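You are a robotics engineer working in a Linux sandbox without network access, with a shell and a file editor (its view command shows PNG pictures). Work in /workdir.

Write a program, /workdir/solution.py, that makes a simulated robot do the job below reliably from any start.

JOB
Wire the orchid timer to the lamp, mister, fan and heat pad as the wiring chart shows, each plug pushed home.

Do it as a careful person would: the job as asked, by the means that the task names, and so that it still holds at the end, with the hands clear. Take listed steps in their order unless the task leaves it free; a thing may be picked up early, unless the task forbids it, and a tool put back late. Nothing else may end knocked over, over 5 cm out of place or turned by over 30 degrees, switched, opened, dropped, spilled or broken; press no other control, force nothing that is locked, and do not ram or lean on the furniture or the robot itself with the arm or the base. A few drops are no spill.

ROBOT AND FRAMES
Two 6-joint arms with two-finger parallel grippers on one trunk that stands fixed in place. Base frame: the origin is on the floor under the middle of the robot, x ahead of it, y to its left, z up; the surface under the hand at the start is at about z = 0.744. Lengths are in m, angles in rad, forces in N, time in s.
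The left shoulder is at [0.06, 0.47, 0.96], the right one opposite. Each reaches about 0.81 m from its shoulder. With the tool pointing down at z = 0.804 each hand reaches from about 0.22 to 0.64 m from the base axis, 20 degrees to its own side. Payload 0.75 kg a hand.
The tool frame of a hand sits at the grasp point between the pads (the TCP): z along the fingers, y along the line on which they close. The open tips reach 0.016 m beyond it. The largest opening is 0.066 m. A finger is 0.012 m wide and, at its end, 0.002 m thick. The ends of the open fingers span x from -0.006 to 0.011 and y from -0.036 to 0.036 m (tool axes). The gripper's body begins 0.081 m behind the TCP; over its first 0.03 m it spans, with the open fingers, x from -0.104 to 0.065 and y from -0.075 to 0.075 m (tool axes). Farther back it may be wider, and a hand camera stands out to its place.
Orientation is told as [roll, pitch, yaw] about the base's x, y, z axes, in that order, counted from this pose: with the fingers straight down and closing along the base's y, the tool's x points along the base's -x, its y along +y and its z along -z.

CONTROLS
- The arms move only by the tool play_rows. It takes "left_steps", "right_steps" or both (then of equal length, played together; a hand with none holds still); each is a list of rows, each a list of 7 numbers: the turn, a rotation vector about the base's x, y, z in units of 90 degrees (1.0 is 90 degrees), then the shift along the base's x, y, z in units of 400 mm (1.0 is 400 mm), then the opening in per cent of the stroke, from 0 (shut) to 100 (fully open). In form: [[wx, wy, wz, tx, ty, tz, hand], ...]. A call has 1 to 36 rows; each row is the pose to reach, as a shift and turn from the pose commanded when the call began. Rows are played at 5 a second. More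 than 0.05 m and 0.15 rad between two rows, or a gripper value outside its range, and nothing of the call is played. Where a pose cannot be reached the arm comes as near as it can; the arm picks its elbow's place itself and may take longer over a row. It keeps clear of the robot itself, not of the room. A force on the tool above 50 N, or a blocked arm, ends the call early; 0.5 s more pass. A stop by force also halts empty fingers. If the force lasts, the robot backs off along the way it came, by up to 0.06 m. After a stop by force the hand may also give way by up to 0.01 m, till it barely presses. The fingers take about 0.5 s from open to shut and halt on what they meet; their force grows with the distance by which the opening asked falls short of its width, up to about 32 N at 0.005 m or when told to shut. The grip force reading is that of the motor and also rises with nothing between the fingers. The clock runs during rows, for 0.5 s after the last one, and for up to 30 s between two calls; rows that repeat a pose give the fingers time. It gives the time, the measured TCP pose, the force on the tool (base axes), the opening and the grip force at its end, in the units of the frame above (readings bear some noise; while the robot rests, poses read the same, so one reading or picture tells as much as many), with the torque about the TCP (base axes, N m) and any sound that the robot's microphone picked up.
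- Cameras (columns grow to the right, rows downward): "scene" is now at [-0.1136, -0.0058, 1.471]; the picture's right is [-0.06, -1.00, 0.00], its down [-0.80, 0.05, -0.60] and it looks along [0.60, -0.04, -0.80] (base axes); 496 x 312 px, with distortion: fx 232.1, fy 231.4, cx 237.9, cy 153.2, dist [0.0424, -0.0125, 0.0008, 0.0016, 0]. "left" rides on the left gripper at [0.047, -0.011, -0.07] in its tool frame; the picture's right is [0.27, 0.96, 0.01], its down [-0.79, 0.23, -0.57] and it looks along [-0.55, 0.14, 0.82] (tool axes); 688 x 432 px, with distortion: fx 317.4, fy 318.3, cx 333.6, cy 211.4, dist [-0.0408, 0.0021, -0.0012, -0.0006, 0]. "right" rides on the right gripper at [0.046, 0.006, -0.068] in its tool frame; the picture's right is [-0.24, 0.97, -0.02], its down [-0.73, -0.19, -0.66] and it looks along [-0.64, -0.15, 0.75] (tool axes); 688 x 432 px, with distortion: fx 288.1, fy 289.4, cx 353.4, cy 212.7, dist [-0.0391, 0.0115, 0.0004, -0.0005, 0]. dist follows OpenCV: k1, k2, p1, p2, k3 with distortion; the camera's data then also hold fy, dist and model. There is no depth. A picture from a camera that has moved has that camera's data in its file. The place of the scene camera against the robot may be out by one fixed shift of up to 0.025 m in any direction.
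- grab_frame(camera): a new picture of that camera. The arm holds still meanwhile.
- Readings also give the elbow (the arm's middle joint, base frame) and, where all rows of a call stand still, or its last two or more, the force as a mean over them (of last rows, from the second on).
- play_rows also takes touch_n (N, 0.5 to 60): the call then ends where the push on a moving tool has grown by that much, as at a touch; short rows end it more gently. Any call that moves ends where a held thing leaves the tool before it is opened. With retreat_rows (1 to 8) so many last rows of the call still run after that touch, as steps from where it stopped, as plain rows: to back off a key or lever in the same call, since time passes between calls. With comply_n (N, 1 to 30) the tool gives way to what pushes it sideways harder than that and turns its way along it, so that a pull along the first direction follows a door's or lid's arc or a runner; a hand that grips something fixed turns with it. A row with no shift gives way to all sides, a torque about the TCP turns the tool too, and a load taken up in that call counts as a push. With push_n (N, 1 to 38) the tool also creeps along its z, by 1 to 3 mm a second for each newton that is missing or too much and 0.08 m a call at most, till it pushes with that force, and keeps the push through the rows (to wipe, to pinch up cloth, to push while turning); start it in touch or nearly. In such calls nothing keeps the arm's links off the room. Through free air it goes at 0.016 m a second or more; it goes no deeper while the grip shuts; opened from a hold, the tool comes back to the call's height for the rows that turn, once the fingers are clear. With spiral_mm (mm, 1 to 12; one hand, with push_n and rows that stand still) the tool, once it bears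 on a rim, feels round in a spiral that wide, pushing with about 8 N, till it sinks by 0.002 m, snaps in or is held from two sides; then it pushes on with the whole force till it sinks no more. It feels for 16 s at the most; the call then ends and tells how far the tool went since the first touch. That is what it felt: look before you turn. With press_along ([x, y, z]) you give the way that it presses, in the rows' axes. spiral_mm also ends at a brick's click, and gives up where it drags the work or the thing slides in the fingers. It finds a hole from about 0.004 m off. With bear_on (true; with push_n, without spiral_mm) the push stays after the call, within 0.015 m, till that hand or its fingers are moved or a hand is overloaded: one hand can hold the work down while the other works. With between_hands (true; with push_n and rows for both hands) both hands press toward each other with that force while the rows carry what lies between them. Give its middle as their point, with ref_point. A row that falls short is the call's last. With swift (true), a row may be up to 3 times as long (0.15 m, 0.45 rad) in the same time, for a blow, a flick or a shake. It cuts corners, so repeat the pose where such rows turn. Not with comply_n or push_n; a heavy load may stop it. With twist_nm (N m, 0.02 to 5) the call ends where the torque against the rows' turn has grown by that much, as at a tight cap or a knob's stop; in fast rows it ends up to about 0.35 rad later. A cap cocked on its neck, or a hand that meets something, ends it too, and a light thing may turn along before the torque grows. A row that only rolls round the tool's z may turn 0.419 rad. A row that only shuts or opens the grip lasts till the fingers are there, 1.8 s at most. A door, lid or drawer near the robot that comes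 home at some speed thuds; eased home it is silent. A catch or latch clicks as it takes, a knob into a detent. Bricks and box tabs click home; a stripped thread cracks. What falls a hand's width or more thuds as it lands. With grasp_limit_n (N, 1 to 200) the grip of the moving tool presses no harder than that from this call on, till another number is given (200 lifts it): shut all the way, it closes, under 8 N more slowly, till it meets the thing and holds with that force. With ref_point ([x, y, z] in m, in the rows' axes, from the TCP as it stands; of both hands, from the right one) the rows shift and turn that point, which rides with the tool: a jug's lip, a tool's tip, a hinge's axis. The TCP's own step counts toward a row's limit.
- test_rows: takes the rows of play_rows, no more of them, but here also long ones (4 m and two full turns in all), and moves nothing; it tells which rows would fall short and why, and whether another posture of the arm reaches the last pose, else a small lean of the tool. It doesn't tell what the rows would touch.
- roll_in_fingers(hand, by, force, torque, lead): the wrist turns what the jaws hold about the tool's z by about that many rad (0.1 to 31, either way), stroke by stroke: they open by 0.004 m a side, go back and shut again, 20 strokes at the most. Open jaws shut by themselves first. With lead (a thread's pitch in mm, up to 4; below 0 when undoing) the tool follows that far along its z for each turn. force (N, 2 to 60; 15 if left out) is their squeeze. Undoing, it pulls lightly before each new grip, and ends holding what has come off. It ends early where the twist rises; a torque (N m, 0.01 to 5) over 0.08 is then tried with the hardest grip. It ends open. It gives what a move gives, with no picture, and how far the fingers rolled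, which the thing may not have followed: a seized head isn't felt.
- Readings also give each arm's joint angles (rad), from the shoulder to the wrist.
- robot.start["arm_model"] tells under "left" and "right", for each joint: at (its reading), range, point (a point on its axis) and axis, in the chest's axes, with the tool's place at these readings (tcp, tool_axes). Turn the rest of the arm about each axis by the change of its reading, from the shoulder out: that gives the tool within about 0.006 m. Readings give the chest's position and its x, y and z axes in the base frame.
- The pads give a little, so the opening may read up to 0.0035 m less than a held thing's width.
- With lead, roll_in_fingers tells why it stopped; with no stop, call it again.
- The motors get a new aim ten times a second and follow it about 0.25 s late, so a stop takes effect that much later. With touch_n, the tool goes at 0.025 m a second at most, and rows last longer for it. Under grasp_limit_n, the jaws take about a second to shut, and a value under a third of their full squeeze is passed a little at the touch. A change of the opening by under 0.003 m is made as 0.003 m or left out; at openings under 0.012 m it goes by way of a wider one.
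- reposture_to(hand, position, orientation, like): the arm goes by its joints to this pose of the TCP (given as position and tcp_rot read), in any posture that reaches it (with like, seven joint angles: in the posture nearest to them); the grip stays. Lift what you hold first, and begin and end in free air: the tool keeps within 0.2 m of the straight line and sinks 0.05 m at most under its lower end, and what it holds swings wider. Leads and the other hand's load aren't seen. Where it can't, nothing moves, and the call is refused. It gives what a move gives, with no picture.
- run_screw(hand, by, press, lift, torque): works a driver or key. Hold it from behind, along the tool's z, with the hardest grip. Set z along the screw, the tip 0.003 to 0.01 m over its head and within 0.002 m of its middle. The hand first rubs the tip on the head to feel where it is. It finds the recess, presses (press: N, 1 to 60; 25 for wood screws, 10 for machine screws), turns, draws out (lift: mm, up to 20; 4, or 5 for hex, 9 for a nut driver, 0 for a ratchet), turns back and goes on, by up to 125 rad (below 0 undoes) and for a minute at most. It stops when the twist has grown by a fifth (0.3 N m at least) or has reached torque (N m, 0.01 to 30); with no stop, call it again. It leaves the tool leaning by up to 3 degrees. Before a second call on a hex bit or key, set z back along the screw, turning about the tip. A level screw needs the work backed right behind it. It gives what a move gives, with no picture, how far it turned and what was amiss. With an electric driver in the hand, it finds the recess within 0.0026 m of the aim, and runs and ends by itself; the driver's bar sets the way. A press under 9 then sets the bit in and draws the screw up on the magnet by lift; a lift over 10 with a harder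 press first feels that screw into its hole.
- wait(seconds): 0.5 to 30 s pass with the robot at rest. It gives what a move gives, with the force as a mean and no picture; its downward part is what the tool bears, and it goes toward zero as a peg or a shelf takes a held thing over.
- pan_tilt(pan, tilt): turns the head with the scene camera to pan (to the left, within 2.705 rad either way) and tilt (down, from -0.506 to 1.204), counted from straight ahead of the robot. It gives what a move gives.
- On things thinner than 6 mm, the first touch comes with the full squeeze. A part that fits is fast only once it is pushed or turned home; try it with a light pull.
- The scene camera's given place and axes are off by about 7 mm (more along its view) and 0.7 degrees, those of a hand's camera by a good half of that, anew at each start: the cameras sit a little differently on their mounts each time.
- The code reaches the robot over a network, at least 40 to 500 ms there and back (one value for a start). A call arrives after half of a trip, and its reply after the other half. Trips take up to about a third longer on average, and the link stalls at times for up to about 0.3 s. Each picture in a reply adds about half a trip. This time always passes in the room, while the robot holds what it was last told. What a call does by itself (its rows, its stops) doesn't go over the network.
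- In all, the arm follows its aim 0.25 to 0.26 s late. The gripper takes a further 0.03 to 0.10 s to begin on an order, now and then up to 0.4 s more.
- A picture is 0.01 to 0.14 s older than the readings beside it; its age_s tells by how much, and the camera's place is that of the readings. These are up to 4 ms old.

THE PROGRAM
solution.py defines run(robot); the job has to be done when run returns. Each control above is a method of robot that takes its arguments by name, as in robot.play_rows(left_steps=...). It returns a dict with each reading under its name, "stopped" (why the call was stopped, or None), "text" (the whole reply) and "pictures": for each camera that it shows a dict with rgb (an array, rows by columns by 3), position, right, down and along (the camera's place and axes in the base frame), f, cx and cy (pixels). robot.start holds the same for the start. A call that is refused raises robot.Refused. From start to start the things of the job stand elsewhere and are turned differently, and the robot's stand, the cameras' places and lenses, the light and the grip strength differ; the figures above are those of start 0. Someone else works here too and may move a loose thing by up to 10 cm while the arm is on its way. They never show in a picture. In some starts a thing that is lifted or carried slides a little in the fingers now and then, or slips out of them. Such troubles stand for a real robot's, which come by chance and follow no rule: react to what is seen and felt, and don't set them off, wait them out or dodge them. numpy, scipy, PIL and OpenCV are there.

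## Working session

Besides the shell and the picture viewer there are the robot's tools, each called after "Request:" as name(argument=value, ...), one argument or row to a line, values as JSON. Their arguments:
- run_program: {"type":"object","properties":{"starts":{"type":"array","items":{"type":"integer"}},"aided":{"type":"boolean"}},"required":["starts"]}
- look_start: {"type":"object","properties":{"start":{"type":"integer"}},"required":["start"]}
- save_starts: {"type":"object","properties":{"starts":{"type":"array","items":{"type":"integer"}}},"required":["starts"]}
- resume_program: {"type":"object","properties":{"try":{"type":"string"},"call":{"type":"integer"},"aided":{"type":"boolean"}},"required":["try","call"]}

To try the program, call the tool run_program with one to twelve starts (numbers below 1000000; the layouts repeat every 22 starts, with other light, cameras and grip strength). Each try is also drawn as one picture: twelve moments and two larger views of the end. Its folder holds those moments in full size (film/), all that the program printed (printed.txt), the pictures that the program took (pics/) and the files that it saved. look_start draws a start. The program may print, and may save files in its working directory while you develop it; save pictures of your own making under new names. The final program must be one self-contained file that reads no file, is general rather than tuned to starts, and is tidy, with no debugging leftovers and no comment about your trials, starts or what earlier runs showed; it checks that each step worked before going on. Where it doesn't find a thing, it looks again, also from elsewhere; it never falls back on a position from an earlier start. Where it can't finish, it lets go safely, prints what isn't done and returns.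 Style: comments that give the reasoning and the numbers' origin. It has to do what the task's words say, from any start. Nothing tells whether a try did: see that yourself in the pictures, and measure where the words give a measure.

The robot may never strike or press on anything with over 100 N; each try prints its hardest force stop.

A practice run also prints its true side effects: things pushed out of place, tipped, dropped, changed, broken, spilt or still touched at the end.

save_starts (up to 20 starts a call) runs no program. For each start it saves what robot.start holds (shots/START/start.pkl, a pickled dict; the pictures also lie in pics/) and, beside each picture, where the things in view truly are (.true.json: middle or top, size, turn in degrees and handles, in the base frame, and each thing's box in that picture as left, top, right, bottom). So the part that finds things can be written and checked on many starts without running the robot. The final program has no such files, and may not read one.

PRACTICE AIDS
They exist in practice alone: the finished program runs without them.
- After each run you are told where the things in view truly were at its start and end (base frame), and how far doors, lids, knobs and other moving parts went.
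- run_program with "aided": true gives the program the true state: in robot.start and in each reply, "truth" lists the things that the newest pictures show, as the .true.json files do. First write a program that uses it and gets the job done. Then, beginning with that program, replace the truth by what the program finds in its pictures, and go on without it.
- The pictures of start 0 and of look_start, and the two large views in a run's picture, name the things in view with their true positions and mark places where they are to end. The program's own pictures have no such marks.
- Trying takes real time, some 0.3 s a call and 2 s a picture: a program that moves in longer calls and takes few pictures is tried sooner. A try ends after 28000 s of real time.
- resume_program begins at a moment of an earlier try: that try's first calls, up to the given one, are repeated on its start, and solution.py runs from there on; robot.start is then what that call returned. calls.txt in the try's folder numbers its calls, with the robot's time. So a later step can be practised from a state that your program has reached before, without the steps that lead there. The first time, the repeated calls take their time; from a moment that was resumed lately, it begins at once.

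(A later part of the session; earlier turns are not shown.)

```bash
cd /workdir && cp solution.py dev/final_042.py && cat src/a_base.py src/b_arm.py
```

```text
"""Wires the orchid timer to its four units, as the wiring chart shows.

Lengths are in m, angles in rad and forces in N. The sizes of the board, the
plugs and the fingers are nominal ones, measured in calibrated pictures; where
things are is always taken from the cameras.
"""
import collections
import functools
import gc
import itertools

import cv2
import numpy as np
from scipy import ndimage, optimize
from scipy.spatial import cKDTree
from scipy.spatial.transform import Rotation

DEG = np.pi / 180
X, Y, Z = range(3)
UP = np.array([0.0, 0.0, 1.0])


class Trouble(Exception):
    """A step that could not be done; the text says why."""


# ---------------------------------------------------------------- geometry

TOOL_DOWN = np.diag([-1.0, 1.0, -1.0])  # the tool's axes at roll = pitch = yaw = 0


def turn(axis, angle):
    """Rotation matrices about one of the axes X, Y and Z, one for each angle."""
    i, j = (axis + 1) % 3, (axis + 2) % 3
    matrix = np.zeros(np.shape(angle) + (3, 3))
    matrix[..., axis, axis] = 1
    matrix[..., i, i] = matrix[..., j, j] = np.cos(angle)
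    matrix[..., j, i], matrix[..., i, j] = np.sin(angle), -np.sin(angle)
    return matrix


def apply(axes, local):
    """Vectors given in these axes, expressed in the frame that the axes are given in."""
    return np.einsum("...ij,...j->...i", axes, local)


def unapply(axes, vectors):
    return np.einsum("...ij,...i->...j", axes, vectors)


def wrap(angle):
    return (angle + np.pi) % (2 * np.pi) - np.pi


def length(vectors):
    return np.linalg.norm(vectors, axis=-1)


def bearing(vectors):
    """The direction of vectors as seen from above."""
    return np.arctan2(vectors[..., Y], vectors[..., X])


def grid(*axes):
    """Every combination of the given values, one to a row."""
    return np.stack(np.meshgrid(*axes, indexing="ij"), -1).reshape(-1, len(axes))


def hand_axes(heading, tilt=0.0, lean=0.0):
    """Tool axes with the fingers closing across the heading. With tilt the
    fingers point forward, with lean the wrist stands to their left."""
    return turn(Z, heading) @ turn(X, -lean) @ turn(Y, -tilt) @ TOOL_DOWN


class Picture:
    """An image together with the place and the lens of its camera."""

    def __init__(self, data):
        self.rgb = np.ascontiguousarray(data["rgb"], np.uint8)
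        # The brightest channel: low for black things, but not for coloured ones.
        self.value = self.rgb.max(2).astype(np.float32)
        self.position = np.array(data["position"], float)
        self.axes = np.array([data["right"], data["down"], data["along"]], float).T
        self.focal = np.array([data["f"], data.get("fy", data["f"])], float)
        self.centre = np.array([data["cx"], data["cy"]], float)
        self.dist = np.array(data.get("dist", np.zeros(5)), float)
        self.size = np.array(self.value.shape[::-1])
        self.joints = None  # of the arm that carries the camera, as read
        self.free_view = None  # each pixel's distance from that arm's fingers

    def pixels(self, local):
        """Pixels of points in the camera's axes. Points behind the camera or
        far off its axis, where the lens model folds back, land outside."""
        flat = np.clip(local[..., :2] / np.maximum(local[..., 2:], 1e-4), -1.9, 1.9)
        x, y = flat[..., 0], flat[..., 1]
        k1, k2, p1, p2, _ = self.dist
        r2 = np.minimum(x * x + y * y, 3.5)
        radial = 1 + k1 * r2 + k2 * r2 * r2
        return self.centre + self.focal * np.stack(
            [x * radial + 2 * p1 * x * y + p2 * (r2 + 2 * x * x),
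             y * radial + 2 * p2 * x * y + p1 * (r2 + 2 * y * y)], -1)

    def project(self, points):
        return self.pixels((points - self.position) @ self.axes)

    def inside(self, pixels, margin=0):
        return np.all((pixels >= margin) & (pixels <= self.size - 1 - margin), -1)


def sample(image, pixels):
    """Bilinear values of a one-channel image at (column, row) places."""
    return ndimage.map_coordinates(image, [pixels[..., 1], pixels[..., 0]], order=1, mode="nearest")


def blur(image, sigma):
    return cv2.GaussianBlur(image.astype(np.float32), (0, 0), sigma)


def find_edges(image, pixels, normals, reach):
    """Where the image goes from dark to bright along each normal, within reach
    pixels, and by how much it brightens there."""
    steps = np.arange(-reach, reach + 0.1, 0.25)
    profiles = sample(image, pixels[:, None] + normals[:, None] * steps[:, None])
    weight = np.maximum(np.diff(profiles), 0) ** 3 + 1e-9
    offsets = weight @ (steps[1:] - 0.125) / weight.sum(1)
    return pixels + normals * offsets[:, None], profiles[:, -1] - profiles[:, 0]


# ---------------------------------------------------------------- the arms

# Link lengths, and the crank of the upper arm, as the robot's arm model gives them.
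UPPER_ARM, FOREARM, HAND, CRANK = 0.3059, 0.300, 0.1997, 0.196
FULL_OPENING = 0.066
ASTRAY = 0.007  # in free air a move ends within about 4 mm of its goal
KEEP_OUT = 0.155  # the robot holds the gripper's body off its own platform, from an x between 0.14 and 0.168 on
# The box round the gripper's body that the task gives, the camera's front, and the open finger tips.
BODY_CORNERS = np.vstack([grid([-0.104, 0.065], [-0.075, 0.075], [-0.081, -0.111]), grid([0.07], [-0.035, 0.035], [-0.06])])
HAND_CORNERS = np.vstack([BODY_CORNERS, grid([0], [-0.036, 0.036], [0.016])])
# Each joint's stiffness in N m / rad, from the way the readings trail the commands under a load.
STIFFNESS = np.array([70.0, 290.0, 280.0, 75.0, 135.0, 30.0])


def comfortable(joints):
    """Within the joints' ranges, and well away from a straight elbow and a
    straight wrist, where the arm no longer follows its rows."""
    return np.all((joints > [-0.9, -1.0, 0.7, -2.0, 0.27, -2.9]) & (joints < [1.9, 1.15, 2.85, 2.0, 2.1, 2.9]), -1)


def finger_outline(opening, reach):
    """For each finger, five points of the tool frame along which the hand's
    camera sees its outline: down the outer edge, across the tip, and up the front edge."""
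    back, front = np.array([0.0087, opening / 2, 0.0153]), np.array([-0.0011, opening / 2, 0.0154])
    outer = back + [0, 0.0024, 0]
    finger = np.array([outer + reach * np.array([0.203, 0.428, -1]), outer, back,
                       front, front + reach * np.array([-0.352, 0.095, -1])])
    return np.array([finger, finger * [1, -1, 1]])


def hand_clearance(position, axes, opening, points):
    """How far the nearest of these points is from the hand, for each of its poses.
    The hand is taken as four convex pieces, and the gap between the fingers as solid."""
    x, y, z = np.moveaxis((points - position[..., None, :]) @ axes, -1, 0)
    height, aside = 0.016 - z, abs(y)
    fingers = [-height, -0.081 - z, 0.92 * (aside - opening / 2 - 0.0024 - 0.428 * height),
               0.94 * (-0.0015 - 0.352 * height - x), 0.98 * (x - 0.010 - 0.203 * height)]
    rail = [z + 0.077, -0.125 - z, aside - 0.075, abs(x) - 0.035]
    wrist = [z + 0.055, -0.22 - z, aside - 0.045, -0.035 - x, x - 0.07]  # with the camera
    bracket = [z + 0.081, -0.16 - z, aside - 0.025, -0.104 - x, x]
    return np.min([np.max(piece, 0) for piece in (fingers, rail, wrist, bracket)], (0, -1), initial=1.0)


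class Arm:
    """One arm with its gripper and camera. Joints are as read; poses are true
    ones, that is, corrected by the calibration."""

    def __init__(self, robot, name):
        self.robot, self.name = robot, name
        self.side = 1 if name == "left" else -1
        self.shoulder = np.array([0.06, 0.47 * self.side, 0.96])
        self.errors = np.zeros(18)  # six joint offsets, the camera's shift and turn, and the shoulder's
        self.mount_errors = np.zeros(6)  # the camera's shift and turn, as the fingers in its pictures tell them
        self.trim = np.zeros((2, 6))  # what the leads were found to lack, for joints that fall and that rise
        self.sense = np.zeros(6)  # the way each joint last moved
        # High up at the arm's own side, out of the other arm's way and of the scene camera's view.
        self.rest = self.inverse(np.array([0.25, 0.44 * self.side, 1.07]), hand_axes(0.0))
        self.take(robot.start)
        self.aim = self.joints
        self.adrift = True  # whether the robot's commanded pose may differ from that aim
        self.other = None  # the other arm
        self.opening = self.width
        self.lens = Picture(robot.start["pictures"][name])
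        position, axes = self.forward(self.joints)
        self.mount_position = (self.lens.position - position) @ axes
        self.mount_axes = axes.T @ self.lens.axes
        self.free_view = self.finger_distance(FULL_OPENING)

    # Kinematics: these take single postures or whole arrays of them.

    def forward(self, joints):
        q = np.moveaxis(joints, -1, 0)
        waist = turn(Z, -self.side * q[0])
        upper, fore = waist @ turn(Y, q[1] + CRANK), waist @ turn(Y, q[1] + q[2])
        axes = fore @ turn(Z, -self.side * q[3]) @ turn(Y, q[4]) @ turn(Z, -self.side * q[5])
        return self.shoulder + UPPER_ARM * upper[..., Z] + FOREARM * fore[..., Z] + HAND * axes[..., Z], axes

    def inverse(self, position, axes):
        """Joints with the elbow up; a pose out of reach comes out with the elbow straight."""
        x, y, z = np.moveaxis(position - HAND * axes[..., Z] - self.shoulder, -1, 0)
        span = np.clip(np.sqrt(x * x + y * y + z * z), 0.05, UPPER_ARM + FOREARM - 1e-6)
        waist, slope = np.arctan2(y, x), np.arctan2(np.hypot(x, y), z)
        upper = slope - np.arccos((UPPER_ARM ** 2 + span ** 2 - FOREARM ** 2) / (2 * UPPER_ARM * span))
        fore = slope + np.arccos((FOREARM ** 2 + span ** 2 - UPPER_ARM ** 2) / (2 * FOREARM * span))
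        wrist = turn(Y, -fore) @ turn(Z, -waist) @ axes
        return np.stack([-self.side * waist, upper - CRANK, fore - upper + CRANK,
                         -self.side * np.arctan2(wrist[..., Y, Z], wrist[..., X, Z]),
                         np.arctan2(length(wrist[..., :2, Z]), wrist[..., Z, Z]),
                         -self.side * np.arctan2(wrist[..., Z, Y], -wrist[..., Z, X])], -1)

    def joints_for(self, position, axes):
        slant = Rotation.from_rotvec(self.errors[15:]).as_matrix()
        return self.inverse(self.shoulder + (position - self.shoulder - self.errors[12:15]) @ slant, slant.T @ axes) - self.errors[:6]

    def pose(self, joints=None, errors=None):
        errors = self.errors if errors is None else errors
        position, axes = self.forward((self.joints if joints is None else joints) + errors[:6])
        slant = Rotation.from_rotvec(errors[15:]).as_matrix()
        return self.shoulder + errors[12:15] + (position - self.shoulder) @ slant.T, slant @ axes

    def point(self, local, joints=None):
        """Where a point of the tool frame is."""
        position, axes = self.pose(joints)
        return position + apply(axes, local)

    def rearmost(self, joints):
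        """The least x of the gripper's body, as the robot reckons it."""
        position, axes = self.forward(joints)
        return position[..., X] + np.min(axes[..., X, :] @ BODY_CORNERS.T, -1)

    def bend(self, local, force):
        """How far the aims must lead the joints for a point of the tool to press with this force."""
        slopes = (self.point(local, self.joints + 1e-5 * np.eye(6)) - self.point(local)) / 1e-5
        return slopes @ force / STIFFNESS

    # The camera.

    def mount(self, errors):
        """The camera's pose in the tool frame, if it is shifted and turned so.
        The turn is about the finger tips, so it leaves them in place in the picture."""
        tips, slant = np.array([0.004, 0, 0.010]), Rotation.from_rotvec(errors[3:]).as_matrix()
        return tips + slant @ (self.mount_position + errors[:3] - tips), slant @ self.mount_axes

    def camera_pose(self, joints, errors=None):
        errors = self.errors if errors is None else errors
        (position, axes), (mount_position, mount_axes) = self.pose(joints, errors), self.mount(errors[6:12])
        return position + axes @ mount_position, axes @ mount_axes

    def would_see(self, joints, points, errors=None):
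        position, axes = self.camera_pose(joints, errors)
        return self.lens.pixels(unapply(axes, points - position))

    def tool_pixels(self, local, errors=None):
        """Where points of the tool frame show in the hand's pictures."""
        position, axes = self.mount(self.mount_errors if errors is None else errors)
        return self.lens.pixels((local - position) @ axes)

    def place(self, picture):
        """Gives the picture its camera's true pose, by the present calibration."""
        picture.position, picture.axes = self.camera_pose(picture.joints)
        return picture

    def look(self):
        picture = Picture(self.robot.grab_frame(camera=self.name)["pictures"][self.name])
        axes = picture.axes @ self.mount_axes.T
        picture.joints = self.inverse(picture.position - axes @ self.mount_position, axes)
        picture.free_view = self.finger_distance(self.width)
        picture.call = LOG[0]  #DEV
        return self.place(picture)

    def finger_distance(self, opening):
        """For each pixel, how far it is from the fingers and the picture's rim."""
        free = np.zeros(self.lens.value.shape, np.uint8)
        free[1:-1, 1:-1] = 1
        for sign, *outlines in zip((1, -1), *(finger_outline(opening, reach) for reach in (0.03, 0.06, 0.08))):
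            pixels = self.tool_pixels(np.vstack(outlines + [[0, 0.07 * sign, -0.075]]))
            cv2.fillConvexPoly(free, cv2.convexHull(pixels.astype(np.int32)), 0)
        return cv2.distanceTransform(free, cv2.DIST_L2, 5)

    def unmasked(self, pixels, margin):
        return sample(self.free_view, pixels) > margin

    def find_fingers(self, pictures):
        """Measures how the camera sits on its bracket by the outline of the open
        fingers, the only thing that stays sharp in the mean of different views."""
        image = blur(np.mean([picture.value for picture in pictures], 0), 0.7)
        self.mount_errors = np.zeros(6)
        outline = finger_outline(FULL_OPENING, 0.03)
        starts, ends = outline[:, (0, 2, 3), None], outline[:, (1, 3, 4), None]
        points = starts + np.linspace(0.15, 0.85, 10)[:, None] * (ends - starts)
        along = self.tool_pixels(points + 0.01 * (ends - starts)) - self.tool_pixels(points)
        along[1] *= -1
        normals = (along[..., ::-1] * [-1, 1] / length(along)[..., None]).reshape(-1, 2)
        points = points.reshape(-1, 3)
        across = np.arange(-0.009, 0.0091, 0.0008)
        shifts = grid(across, across, np.arange(-0.012, 0.0121, 0.003)) @ self.mount_axes.T
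        pixels = self.tool_pixels(points - shifts[:, None])
        contrast = np.log((sample(image, pixels + 3 * normals) + 10) / (sample(image, pixels - 3 * normals) + 10))
        # The spreads of shift and turn are the task's. The last unknown is how many pixels glare eats off every dark edge.
        spread = np.repeat([0.005, 0.007, 0.5], [3, 3, 1])
        fit = np.r_[shifts[np.minimum(contrast, 0.8).mean(1).argmax()], np.zeros(4)]
        for _ in range(3):
            edges = find_edges(image, self.tool_pixels(points, fit[:6]), normals, 4)[0]
            fit = optimize.least_squares(
                lambda f: np.r_[((self.tool_pixels(points, f[:6]) - edges) * normals).sum(1) - f[6], 0.3 * f / spread],
                fit, x_scale=spread, loss="soft_l1", f_scale=0.5).x
        self.finger_miss = ((self.tool_pixels(points, fit[:6]) - edges) * normals).sum(1) - fit[6]  #DEV
        self.mount_errors, self.glare = fit[:6], fit[6]
        self.free_view = self.finger_distance(FULL_OPENING)
        # The leads catch more light than the fingers do.
        self.black = 1.5 * np.median(pictures[0].rgb[self.free_view == 0], 0)

    def darkness(self, picture, distance):
        """For each pixel, how far it is from the colour of its surroundings toward
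        black: 0 on the table, 1 on a lead. Patches over 5 cm wide count as surroundings."""
        span = int(0.025 * picture.focal[0] / distance) * 2 + 1
        ground = cv2.morphologyEx(blur(picture.rgb, 1), cv2.MORPH_CLOSE, np.ones((span, span), np.uint8))
        depth = np.maximum(ground - self.black, 0)
        return ((ground - picture.rgb) * depth).sum(2) / ((depth * depth).sum(2) + 500)

    # Motion.

    def take(self, reply):
        axes = Rotation.from_euler("xyz", reply[self.name + "_tcp_rot"]).as_matrix() @ TOOL_DOWN
        self.joints = self.inverse(np.array(reply[self.name + "_position"]), axes)
        self.force = np.array(reply[self.name + "_ft_force"])
        self.width = reply[self.name + "_width"]

    def call(self, control, **arguments):
        try:
            reply = control(**arguments)
        except self.robot.Refused as refusal:
            raise Trouble(f"a move of the {self.name} arm was refused: {refusal}") from refusal
        self.take(reply)
        return reply

    def play(self, aims):
        """Plays joint aims as rows, and returns the reply."""
        position, axes = self.forward(self.aim)
        positions, all_axes = self.forward(np.array(aims))
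        rows = np.c_[Rotation.from_matrix(all_axes @ axes.T).as_rotvec() / (np.pi / 2), (positions - position) / 0.4,
                     np.full(len(aims), min(100.0, 100 * self.opening / FULL_OPENING))]
        reply = self.call(self.robot.play_rows, **{self.name + "_steps": rows.tolist()})
        self.aim = aims[-1]
        # A stop resets the commanded poses of both arms.
        for arm in (self, self.other) if reply["stopped"] else ():
            arm.take(reply)
            arm.aim, arm.adrift = arm.joints + arm.lead(arm.joints, 0), True
        return reply

    def lead(self, joints, sense):
        """By how much the aim must lead joints that move in this sense: by their sag
        and their friction. At shoulder and elbow both grow with the weight's lever."""
        position, axes = self.forward(joints)
        hand = length((position - 0.12 * axes[:, Z] - self.shoulder)[:2])
        elbow = UPPER_ARM * np.sin(joints[1] + CRANK)
        lever = np.array([0, 0.6 * hand + 0.4 * elbow, hand - elbow, 0, 0, 0])
        friction = [0.0027, 0.0039, 0.0024, 0.0025, 0.003, 0.0015] + lever * [0, 0.030, 0.0185, 0, 0, 0]
        trim = (self.trim[0] * (1 - sense) + self.trim[1] * (1 + sense)) / 2
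        return lever * [0, -0.054, -0.027, 0, 0, 0] + sense * friction + trim

    def anchor(self):
        """Rows count from the commanded pose, which is known only to a centimetre or two
        at the start and after a stop. A posture call, here at the rest, sets it exactly."""
        self.aim, self.adrift = self.rest + self.lead(self.rest, 0), False
        position, axes = self.forward(self.aim)
        self.call(self.robot.reposture_to, hand=self.name, position=position.tolist(), like=np.insert(self.aim, 2, 0).tolist(),
                  orientation=Rotation.from_matrix(axes @ TOOL_DOWN).as_euler("xyz").tolist())

    def path(self, origin, goal, speed):
        """Joints for each row of an eased move. The tool goes straight and turns as
        it would if the joints moved evenly, which keeps the wrist from straightening."""
        start, end = self.forward(origin)[0], self.forward(goal)[0]
        for count in itertools.count(2):
            share = np.linspace(0, 1, count + 1)[:, None]
            share = share * share * (3 - 2 * share)
            even = origin + share * (goal - origin)
            straight = self.inverse(start + share * (end - start), self.forward(even)[1])
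            path = straight if np.all(comfortable(straight) >= comfortable(even)) else even
            positions, axes = self.forward(path)
            turns = Rotation.from_matrix(axes[1:] @ axes[:-1].transpose(0, 2, 1)).magnitude()
            if length(np.diff(positions, axis=0)).max() < 0.2 * speed and turns.max() < 0.12 and abs(np.diff(path, axis=0)).max() < 0.2:
                return path

    def aim_for(self, before, joints):
        """The aim that takes the joints on from one posture to the next."""
        self.sense = np.clip(self.sense + (joints - before) / 0.0008, -1, 1)
        return joints + self.lead(joints, self.sense)

    def go(self, goal, speed=0.16):
        """Moves to these joints, and returns how far the tool is from their pose."""
        path = self.path(self.joints, goal, speed)
        aims = [self.aim_for(before, joints) for before, joints in zip(path, path[1:])]
        # If the hand bears on something, the old aim may be more than one row away.
        aims[:1] = np.linspace(self.aim, aims[0], 2 + int(abs(aims[0] - self.aim).sum() / 0.07))[1:]
        for first in range(0, len(aims), 36):
            reply = self.play(aims[first:first + 36])
            if reply["stopped"]:
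                raise Trouble(f"the {self.name} arm was stopped: {reply['stopped']}")
        MOVES.append((self.name, path[0], goal, self.sense, self.aim, self.joints, len(aims), LOG[0]))  #DEV
        miss = length(self.pose()[0] - self.pose(goal)[0])
        # Rows that the robot cuts short, to keep clear of itself, shift its commanded pose without a word.
        self.adrift |= miss > ASTRAY
        return miss

    def move(self, position, axes, speed=0.16):
        self.go(self.joints_for(position, axes), speed)

    def settle(self, position, axes, tolerance):
        """Moves gently to a pose in free air, and again while the readings miss it."""
        goal, trim = self.joints_for(position, axes), self.trim
        for _ in range(5):
            miss = self.go(goal, 0.06)
            if miss > ASTRAY:
                raise Trouble(f"the {self.name} hand did not get where it was sent")
            lack = np.clip(goal - self.joints, -0.006, 0.006) * [self.sense == -1, self.sense == 1]
            self.trim = np.clip(self.trim + 0.3 * lack, -0.008, 0.008)
            if miss < tolerance:
                return
        self.trim = trim  # the hand must be touching something, so this told nothing about its friction

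    def grip(self, opening):
        self.opening = opening
        self.play([self.aim] * 3)


MOVES = []  #DEV
NOTES = []  #DEV
def note(kind, **k): NOTES.append((LOG[0], kind, k))  #DEV
```

```bash
cd /workdir && cat src/f_plan.py
```

```text
# ---------------------------------------------------------------- what to do next

TILTS = np.arange(-10, 36, 2.5) * DEG
LEANS = np.arange(-35, 36, 5) * DEG
NARROW = 0.021  # the opening that takes a plug with 4 mm to spare on each side

# The arm takes the plug with this hold, at the grasp (the plug itself or a place on its cable), and pushes
# it into the port if the step is direct. If not, or if that fails, it lays the plug down at the spot.
Step = collections.namedtuple("Step", "cost arm plug hold grasp spot port direct", defaults=[None] * 7)


def hold_at(tilt, backward=False):
    """The hold on a plug that is taken off the table with the finger tips just touching it.
    The pads then bear a little behind the body's middle, which leaves its front free."""
    axes = np.swapaxes(hand_axes(np.pi * backward, tilt), -1, -2)
    pad, down = np.array([0, 0, 0.0105]), -axes[..., Z]
    lowest = np.max(down @ (np.array([[0.011, 0, 0.016], [-0.0015, 0, 0.016]]) - pad).T, -1)
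    return Pose(pad + (lowest - BODY[Z])[..., None] * down, axes)


def strain(arm, position, axes):
    """A cost for working at these poses: 0 if easy, infinite if the arm cannot get there and away again."""
    joints = arm.joints_for(position, axes)
    cost = (np.maximum((joints[..., 2] - 1.0) / -0.2, 0) ** 2 + np.maximum((joints[..., 4] - 0.5) / -0.15, 0) ** 2
            + np.maximum((abs(joints[..., 3]) - 1.2) / 0.6, 0) ** 2)
    cost += 3 * crowding(arm.rearmost(joints), KEEP_OUT, KEEP_OUT + 0.025)
    away = [arm.joints_for(position + 0.05 * way, axes) for way in (UP, -axes[..., Z])]
    return np.where(comfortable(np.array(away + [joints])).all(0), cost, np.inf)


def crowding(clearance, least, ample):
    """A cost that rises from 0 at ample clearance to 2 at the least that will do, and is infinite below."""
    return np.where(clearance < least, np.inf, 2 * np.maximum((ample - clearance) / (ample - least), 0) ** 2)


def passes_over(start, places, points, margin=0.007):
    """Whether the straight ways from the start to these places pass over any of the points, or end within the margin."""
    apart = cKDTree(points[:, :2]).query(np.linspace(start, places, 40)[..., :2], distance_upper_bound=margin)[0]
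    return np.any(apart.T < np.linspace(0.007, margin, 40), -1)


def meetings(cable, other):
    """The indices into each of two cables at which they cross or touch."""
    return np.nonzero(length(cable[:, None, :2] - other[:, :2]) < 0.005)


def twists(plug, places):
    """Whether a plug would be carried over its own lead on the way to these places, which leaves a twist in it."""
    mate = plug.mate.to_base(grid([-0.01, 0, 0.01], [0], [0]))
    return passes_over(plug.centre, places, np.vstack([plug.cable[15:], mate]))


def loop(plug):
    """Where a plug's lead crosses or touches itself, as two indices into its cable; None if it does not."""
    apart = length(plug.cable[:, None, :2] - plug.cable[:, :2]) + np.tri(len(plug.cable), k=15)
    return np.unravel_index(apart.argmin(), apart.shape) if apart.min() < 0.005 else None


def turning(cable):
    """By how much a stretch of cable turns to the left, all in all."""
    return wrap(np.diff(bearing(np.diff(cable, axis=0)))).sum()


def cheapest(steps):
    return min(steps, key=lambda step: step.cost, default=Step(np.inf))


class Planner:
    """Chooses the next step from a survey. The longer the job has stalled, the
    more it puts up with, and the more chance has a say, so that it tries something else."""

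    def __init__(self, survey, arms, solids, wiring, stalls):
        self.survey, self.board, self.plugs, self.arms, self.stalls = survey, survey.board, survey.plugs, arms, stalls
        self.partner = dict(wiring + [pair[::-1] for pair in wiring])
        self.seated = {plug.port: plug for plug in self.plugs if plug.port is not None}
        self.free = frozenset(self.partner) - set(self.seated)
        self.loose = [plug for plug in self.plugs if plug.port is None]
        self.table = self.board.origin[Z] - PORT_HEIGHT
        box = grid(np.linspace(-0.03, 0.012, 8), [-0.007, 0.007], [-0.007, 0.007])
        self.solids = {port: plug.to_base(box) for port, plug in self.seated.items()}
        self.solids["room"] = np.vstack([solids, survey.clutter, survey.clutter + 0.015 * UP])
        self.over, self.port_costs, self.picking_costs = map(functools.cache, (self.over, self.port_costs, self.picking_costs))

    def whim(self, *shape):
        return 3 * max(self.stalls - 1, 0) * np.random.random(shape)

    # How the cables lie.

    def over(self, plug, index, other, other_index):
        """How likely it is that the plug's cable is the upper one where it meets the other's; that lies 4 mm higher."""
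        (height, error), (other_height, other_error) = self.survey.height(plug.cable, index), self.survey.height(other.cable, other_index)
        return (1 + np.tanh(0.002 * (height - other_height) / (error ** 2 + other_error ** 2))) / 2

    def upper_end(self, plug):
        """Whether the plug's lead crosses itself with this end on top."""
        return bool(loop(plug)) and self.over(plug, loop(plug)[0], plug, loop(plug)[1]) > 0.85

    def tangling(self, plug, places):
        """What it costs in loops and twists to lay the plug at these places."""
        if not self.upper_end(plug):
            return (3 + 12 * self.upper_end(plug.mate)) * twists(plug, places)
        # The loop opens when the upper end is lifted back to its own side of the lower one.
        ring = plug.cable[slice(*loop(plug))]
        aside = (places - plug.mate.centre) @ turn(Z, bearing(plug.mate.centre - ring[len(ring) // 2]))[:, Y]
        return 200 * np.clip(0.06 - np.sign(turning(ring)) * aside, 0, 0.1)

    def snagging(self, plug, grasp, places):
        """What it costs to take a lead from the grasp to these places across other leads. If it passes
        under such a lead, it is wound round it, and a wired one is lifted and pulled taut."""
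        costs = 0
        for other in set(self.plugs) - {plug, plug.mate}:
            own, others = meetings(grasp.cable, other.cable)
            under = 1 - self.over(grasp, own[0], other, others[0]) if len(own) else 0
            costs += (0.1 + under) * (3 if other.port is None else 12) * passes_over(grasp.centre, places, other.cable, 0.02)
        return costs

    # What a pose of the hand costs.

    def litter(self, but, stretch):
        """The ground plan of the loose plugs and the cables, but for one plug and a stretch of its cable.
        The sides of the fingers would brush these aside; only their tips must not come down on them."""
        outline = np.vstack([grid(np.linspace(-1, 1, 6), [-1, 1], [0]) * (BODY - 0.002), grid([-0.018, 0.019], [0], [0])])
        points = [plug.to_base(outline) for plug in self.loose if plug is not but] + [np.delete(but.cable, stretch, 0)]
        points += [plug.cable[:len(plug.cable) // 2 + 1] for plug in self.plugs if but not in (plug, plug.mate)]
        return np.vstack(points) * [1, 1, 0] + (self.table + 0.004) * UP

    def cost_at(self, arm, position, axes, port=None):
        solids = np.vstack([points for name, points in self.solids.items() if name != port])
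        near = solids[length(solids - position.reshape(-1, 3)[0]) < 0.25]
        lowest = position[..., Z] + np.min(axes[..., Z, :] @ BODY_CORNERS.T, -1)
        return strain(arm, position, axes) + crowding(
            np.minimum(hand_clearance(position, axes, NARROW, near), lowest - self.table - 0.005), 0.001, 0.008)

    def table_costs(self, arm, holds, thing, litter):
        """The cost of each of these holds on something that lies on the table."""
        position, axes = holds.tool_pose(thing.centre, thing.axes)
        least = -0.002 * max(self.stalls - 2, 0)
        return self.cost_at(arm, position, axes) + crowding(hand_clearance(position, axes, NARROW, litter), least, 0.004)

    def lean_costs(self, arm, holds, port):
        """The cost of each lean of the hand, with these holds on a plug that sits in the port."""
        position, axes = holds.tool_pose(plug_in(self.board, port).centre, self.board.axes @ turn(X, -LEANS))
        return self.cost_at(arm, position, axes, port) + (LEANS / 0.5) ** 2

    def port_costs(self, arm, port):
        """The cost of each tilt and lean of the hand at the port."""
        # The waist is the softest joint, so the push should have little lever about it.
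        lever = self.board.to_board(arm.shoulder)[Y] - PORTS[port, Y]
        return self.lean_costs(arm, hold_at(TILTS[:, None]), port) + (lever / 0.4) ** 4 + ((TILTS[:, None] - 0.38) / 0.25) ** 2

    def lean_for(self, arm, hold, port):
        costs = self.lean_costs(arm, hold, port)
        if costs.min() == np.inf:
            raise Trouble("a plug sat too badly in the fingers to reach its port")
        return LEANS[costs.argmin()]

    # The kinds of step.

    def picking_costs(self, arm, plug, alone):
        """The cost of each tilt of the hand at a loose plug, or what it would be with the other leads gone."""
        return self.table_costs(arm, hold_at(TILTS), plug, np.zeros((0, 3)) if alone else self.litter(plug, slice(4)))

    def seating(self, plug, port, arms=None, alone=False):
        """The best way to take a loose plug straight to a port."""
        steps = []
        for arm in (arms or self.arms) if plug.doubt < np.inf else ():
            at_port = self.port_costs(arm, port).min(1)
            # The hold may come out a little different, so the next tilts should do as well.
            costs = (self.picking_costs(arm, plug, alone) + self.whim(len(TILTS))
                     + at_port + 3 * np.isinf(ndimage.maximum_filter(at_port, 3)))
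            steps.append(Step(costs.min(), arm, plug, hold_at(TILTS[costs.argmin()]), plug, plug, port, True))
        return cheapest(steps)

    def takings(self, plug, arms):
        """All ways to get hold of a plug. Where the fingers cannot get at a loose one, its cable will do."""
        if plug.port is not None:
            return [Step(min(cost, 1000), arm, plug, hold_at(tilt), plug) for arm in arms
                    for tilt, cost in zip(TILTS, np.min(self.port_costs(arm, plug.port) + 50 * abs(LEANS - plug.lean), 1))]
        grasps = [(plug.doubt / 2 + self.whim(), plug, self.litter(plug, slice(4)))]
        for index in range(3, len(plug.cable) // 2 - 3, 2):
            grasp = Plug([*plug.cable[index, :2], self.table + BODY[Z]], bearing(plug.cable[index - 1] - plug.cable[index + 1]))
            grasp.cable = plug.cable[index:]
            aloft = max(plug.cable[index, Z] - grasp.centre[Z], 0)
            # Close to a crossing it may be the wrong cable.
            litter = self.litter(plug, slice(max(index - 6, 0), index + 7))
            lonely = min(length(litter - grasp.centre).min(), 0.03)
            grasps.append((12 + 0.3 * index + 300 * aloft - 200 * lonely + self.whim(), grasp, litter))
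        tilts = TILTS[:14:3]
        return [Step(extra + cost + 3 * backward + abs(tilt - 0.15), arm, plug, hold_at(tilt, backward), grasp)
                for (extra, grasp, litter), arm, backward in itertools.product(grasps, arms, (False, True))
                for tilt, cost in zip(tilts, self.table_costs(arm, hold_at(tilts, backward), grasp, litter))]

    def shifting(self, plug, port, arms=None):
        """The best way to lay a plug on a free spot, pointing at the board, from which it can go to the port."""
        litter = self.litter(plug, slice(50))
        spans = np.arange(-0.22, -0.07, 0.02), np.arange(-0.32, 0.33, 0.02), [BODY[Z] - PORT_HEIGHT], np.linspace(-0.8, 0.8, 5)
        options = grid(*spans)
        centres, headings = self.board.to_base(options[:, :3]), self.board.heading + options[:, 3]
        axes, way = turn(Z, headings), length(centres - plug.centre)
        room = cKDTree(np.vstack([litter, *self.solids.values()])[:, :2]).query(centres[:, :2])[0]
        distance = length(options[:, :3] - PORTS[port])
        costs = (150 * np.maximum(0.045 - room, 0) + 5 * distance + abs(options[:, 3])
                 + 100 * np.maximum(0.06 - way, 0) + 10 * way + self.tangling(plug, centres) + self.whim(len(way))
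                 + sum(self.harm(centres, other, other != self.partner[port]) for other in self.free - {port}) / 5)
        # The way on to the port is reckoned for all spots by the arms' reach, and for the best ones also by the room there.
        tool_poses = hold_at(TILTS).tool_pose(centres[:, None], axes[:, None])
        reach_costs = np.min([strain(arm, *tool_poses) + self.port_costs(arm, port).min(1) for arm in self.arms], (0, 2))
        # Its cable will shift the plug by a centimetre or two and turn it by up to 60 degrees, so the spots nearby count too.
        bounded = np.minimum(reach_costs / 2, 20 + 50 * distance).reshape(*map(len, spans))
        costs += ndimage.uniform_filter(bounded, (3, 3, 1, 9)).ravel()

        @functools.cache
        def onward(index):
            spot = Plug(centres[index], headings[index])
            cost = np.min([self.table_costs(arm, hold_at(TILTS), spot, litter) + self.port_costs(arm, port).min(1) for arm in self.arms])
            return min(cost - min(reach_costs[index], 20), 20) / 2

        best = Step(np.inf)
        for step in sorted(self.takings(plug, arms or self.arms), key=lambda step: step.cost)[:25]:
            # Drawn by its cable, a plug trails behind the hand as on a stiff drawbar, which points back to where it lay.
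            drawbar = plug.centre - step.grasp.centre
            places = centres - length(drawbar) * axes[..., X]
            turned = headings + (0 if step.grasp is plug else wrap(step.grasp.heading - bearing(drawbar)))
            positions, tool_axes = step.hold.tool_pose(places, turn(Z, turned))
            swing = 2 * abs(wrap(bearing(plug.centre - places) - headings)) + abs(wrap(bearing(drawbar) - headings))
            totals = (step.cost + costs + strain(step.arm, positions, tool_axes) + 50 * length(drawbar) * swing
                      + self.snagging(plug, step.grasp, places))
            if plug.mate.port is not None:
                tether = CABLE_LENGTH - Survey.STEP * (len(plug.cable) - len(step.grasp.cable))
                totals[length(places - plug.mate.centre) > 0.9 * tether] = np.inf
            for index in totals.argsort()[:100]:
                if totals[index] < best.cost:
                    cost = totals[index] + onward(index) + self.cost_at(step.arm, positions[index], tool_axes[index])
                    best = cheapest([best, step._replace(cost=cost, spot=Plug(places[index], turned[index]), port=port)])
        return best

    def amended(self, step):
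        """The step for the same arm, now that the plug's pose is known from close by."""
        self.picking_costs.cache_clear()
        new = self.seating(step.plug, step.port, [step.arm]) if step.direct else Step(np.inf)
        new = new if new.cost < np.inf else self.shifting(step.plug, step.port, [step.arm])
        if new.cost == np.inf:
            raise Trouble("a plug lay so that the hand could not take it")
        return new

    # The choice.

    def miswired(self):
        """Seated plugs that are known to share a lead, or a line of the chart, with the wrong one."""
        return [plug for port, plug in self.seated.items() if plug.certainty > max(10 - 3 * self.stalls, 2) and plug.mate.port != self.partner[port]
                and (plug.mate.port is not None or self.partner[port] in self.seated)]

    def harm(self, centres, port, last):
        """What it costs if plugs still lie at these places when the port is filled. Right under it they could
        hardly be seen or taken. If it is the last of its line, the lead settles on about half an ellipse; a plug
        under that is hard to take, and one within it would lift the loop when it is taken out."""
        places, sides = self.board.to_board(centres)[..., :2], PORTS[[port, self.partner[port]], Y]
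        half_axes = np.array([np.sqrt((0.94 * CABLE_LENGTH) ** 2 - min(np.ptp(sides), 0.35) ** 2), np.ptp(sides)]) / 2
        near, within = (length((places - [-0.035, sides.mean()]) / (half_axes + margin)) < 1 for margin in (0.025, -0.025))
        return 12 * (length((places - PORTS[port, :2]) / [0.115, 0.042]) < 1) + last * (6 * near - 3 * within)

    def sweep(self, plug, port, other):
        """What it costs if the other plug is still loose when this one is carried to the port. A cable that lies under
        another sweeps that toward the board, the farther the nearer both plugs are to the crossing."""
        own, others = meetings(plug.cable[:40], other.cable[:60])
        if other in (plug, plug.mate) or not len(own):
            return 0
        shares = (1 - own / 40) * (1 - others / 60)
        way, room = shares.max() * length(self.board.to_board(plug.centre) - PORTS[port]), -0.04 - self.board.to_board(other.centre)[X]
        under = 1 - self.over(plug, own[shares.argmax()], other, others[shares.argmax()])
        return (0.3 + 1.4 * under) * (200 * max(way - max(room, 0), 0) + 40 * way)

    def effort(self, plug, port, alone=True):
        """What it takes to get a plug to a port, with a stop on the way if need be."""
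        # With its ends the wrong way round, the cable would be left with a loop in it.
        winding = turning(plug.cable) + wrap(plug.heading - self.board.heading) - wrap(plug.mate.heading - self.board.heading)
        return (min(self.seating(plug, port, alone=alone).cost, 14) + 15 * length(self.board.to_board(plug.centre) - PORTS[port])
                + 12 * ((winding > 0) != (port < self.partner[port])))

    def plans(self):
        """For each (plug, port) that could be done next, the best order of the rest of the job; the best plan first."""
        pairs = list(itertools.product(self.loose, self.free))
        effort = {pair: self.effort(*pair) for pair in pairs}
        # A plug that has to be drawn into the open anyway should be drawn early, while few cables are about.
        stuck = {plug for plug in self.loose if all(self.picking_costs(arm, plug, True).min() == np.inf for arm in self.arms)}
        harm = {(plug, port, last): self.harm(plug.centre, port, last) + 2 * (plug in stuck) for plug, port in pairs for last in (False, True)}
        sweep = {(*pair, other): self.sweep(*pair, other) for pair in pairs for other in self.loose}
        # If a lead's ends are crossed, the first takes the second along; better to a unit than in among the timer's plugs.
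        beginning = {(plug, port): 20 * twists(plug, plug_in(self.board, port).to_base([-0.03, 0, 0]))
                     + 25 * (bool(loop(plug)) and port in TIMER_PORTS) + 30 * (plug.mate in stuck and self.stalls > 0) for plug, port in pairs}
        # One lead should be finished before the next is begun, all the more if they could be mixed up.
        juggling = 5 if all(plug.certainty > SURE for plug in self.loose) else 10

        @functools.cache
        def options(loose, free, owed):
            """Owed are the second ends of the leads that are begun."""
            fresh = [(plug, port) for plug, port in pairs
                     if len(owed) < 2 + (self.stalls > 2) and {plug, plug.mate} <= loose and {port, self.partner[port]} <= free]
            found = []
            for plug, port in [*owed, *fresh]:
                last = (plug, port) in owed
                then_owed = owed - {(plug, port)} if last else owed | {(plug.mate, self.partner[port])}
                cost, rest = next(iter(options(loose - {plug}, free - {port}, then_owed)), (0, []))
                cost += (effort[plug, port] + sum(harm[other, port, last] + sweep[plug, port, other] for other in loose - {plug})
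                         + (0 if last else beginning[plug, port] + juggling * len(owed)))
                found.append((cost, [(plug, port)] + rest))
            return sorted(found, key=lambda option: option[0])

        def rank(option):
            cost, ((plug, port), *_) = option
            return cost - effort[plug, port] + self.effort(plug, port, False) + min(plug.doubt, 5) + 2 * self.whim()

        owed = frozenset((plug, port) for plug, port in pairs if plug.mate.port == self.partner[port])
        self.ranked = sorted((round(rank(o), 1) for o in options(frozenset(self.loose), self.free, owed)))  #DEV
        return [plan for _, plan in sorted(options(frozenset(self.loose), self.free, owed), key=rank)]

    def steps(self, faulty):
        """Steps that would help, the most wanted first. Some may be impossible."""
        # Of faulty plugs, those of the units come out first; at the timer there is less room.
        for plug in sorted(faulty, key=lambda plug: plug.port in TIMER_PORTS):
            yield self.shifting(plug, plug.port)
        plans = self.plans()
        # Loops are opened early, while there is room.
        for plug, port in plans[0] if plans and self.stalls < 1.5 else ():
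            if self.upper_end(plug):
                step = self.shifting(plug, port)
                yield step if step.cost < np.inf and self.tangling(plug, step.spot.centre) < 8 else Step(np.inf)
        for (plug, port), *rest in plans:
            for other, its_port in rest:
                if self.harm(other.centre, port, False) and self.stalls < 4:
                    yield self.shifting(other, its_port)
            direct = self.stalls < 3 or np.random.random() < 0.7
            if direct:
                yield self.seating(plug, port)
            # From close by, the direct way may turn out to be open after all.
            yield self.shifting(plug, port)._replace(direct=direct)
        # A lead that is free at both ends can be drawn out farther.
        for plug in self.loose:
            if plug.mate.port is not None and self.stalls >= 1:
                yield self.shifting(plug.mate, plug.mate.port)

    def next_step(self, faulty):
        for step in self.steps(faulty):
            if step.cost < np.inf:
                return step
        raise Trouble("no plug that is still to go in was found within reach")
```

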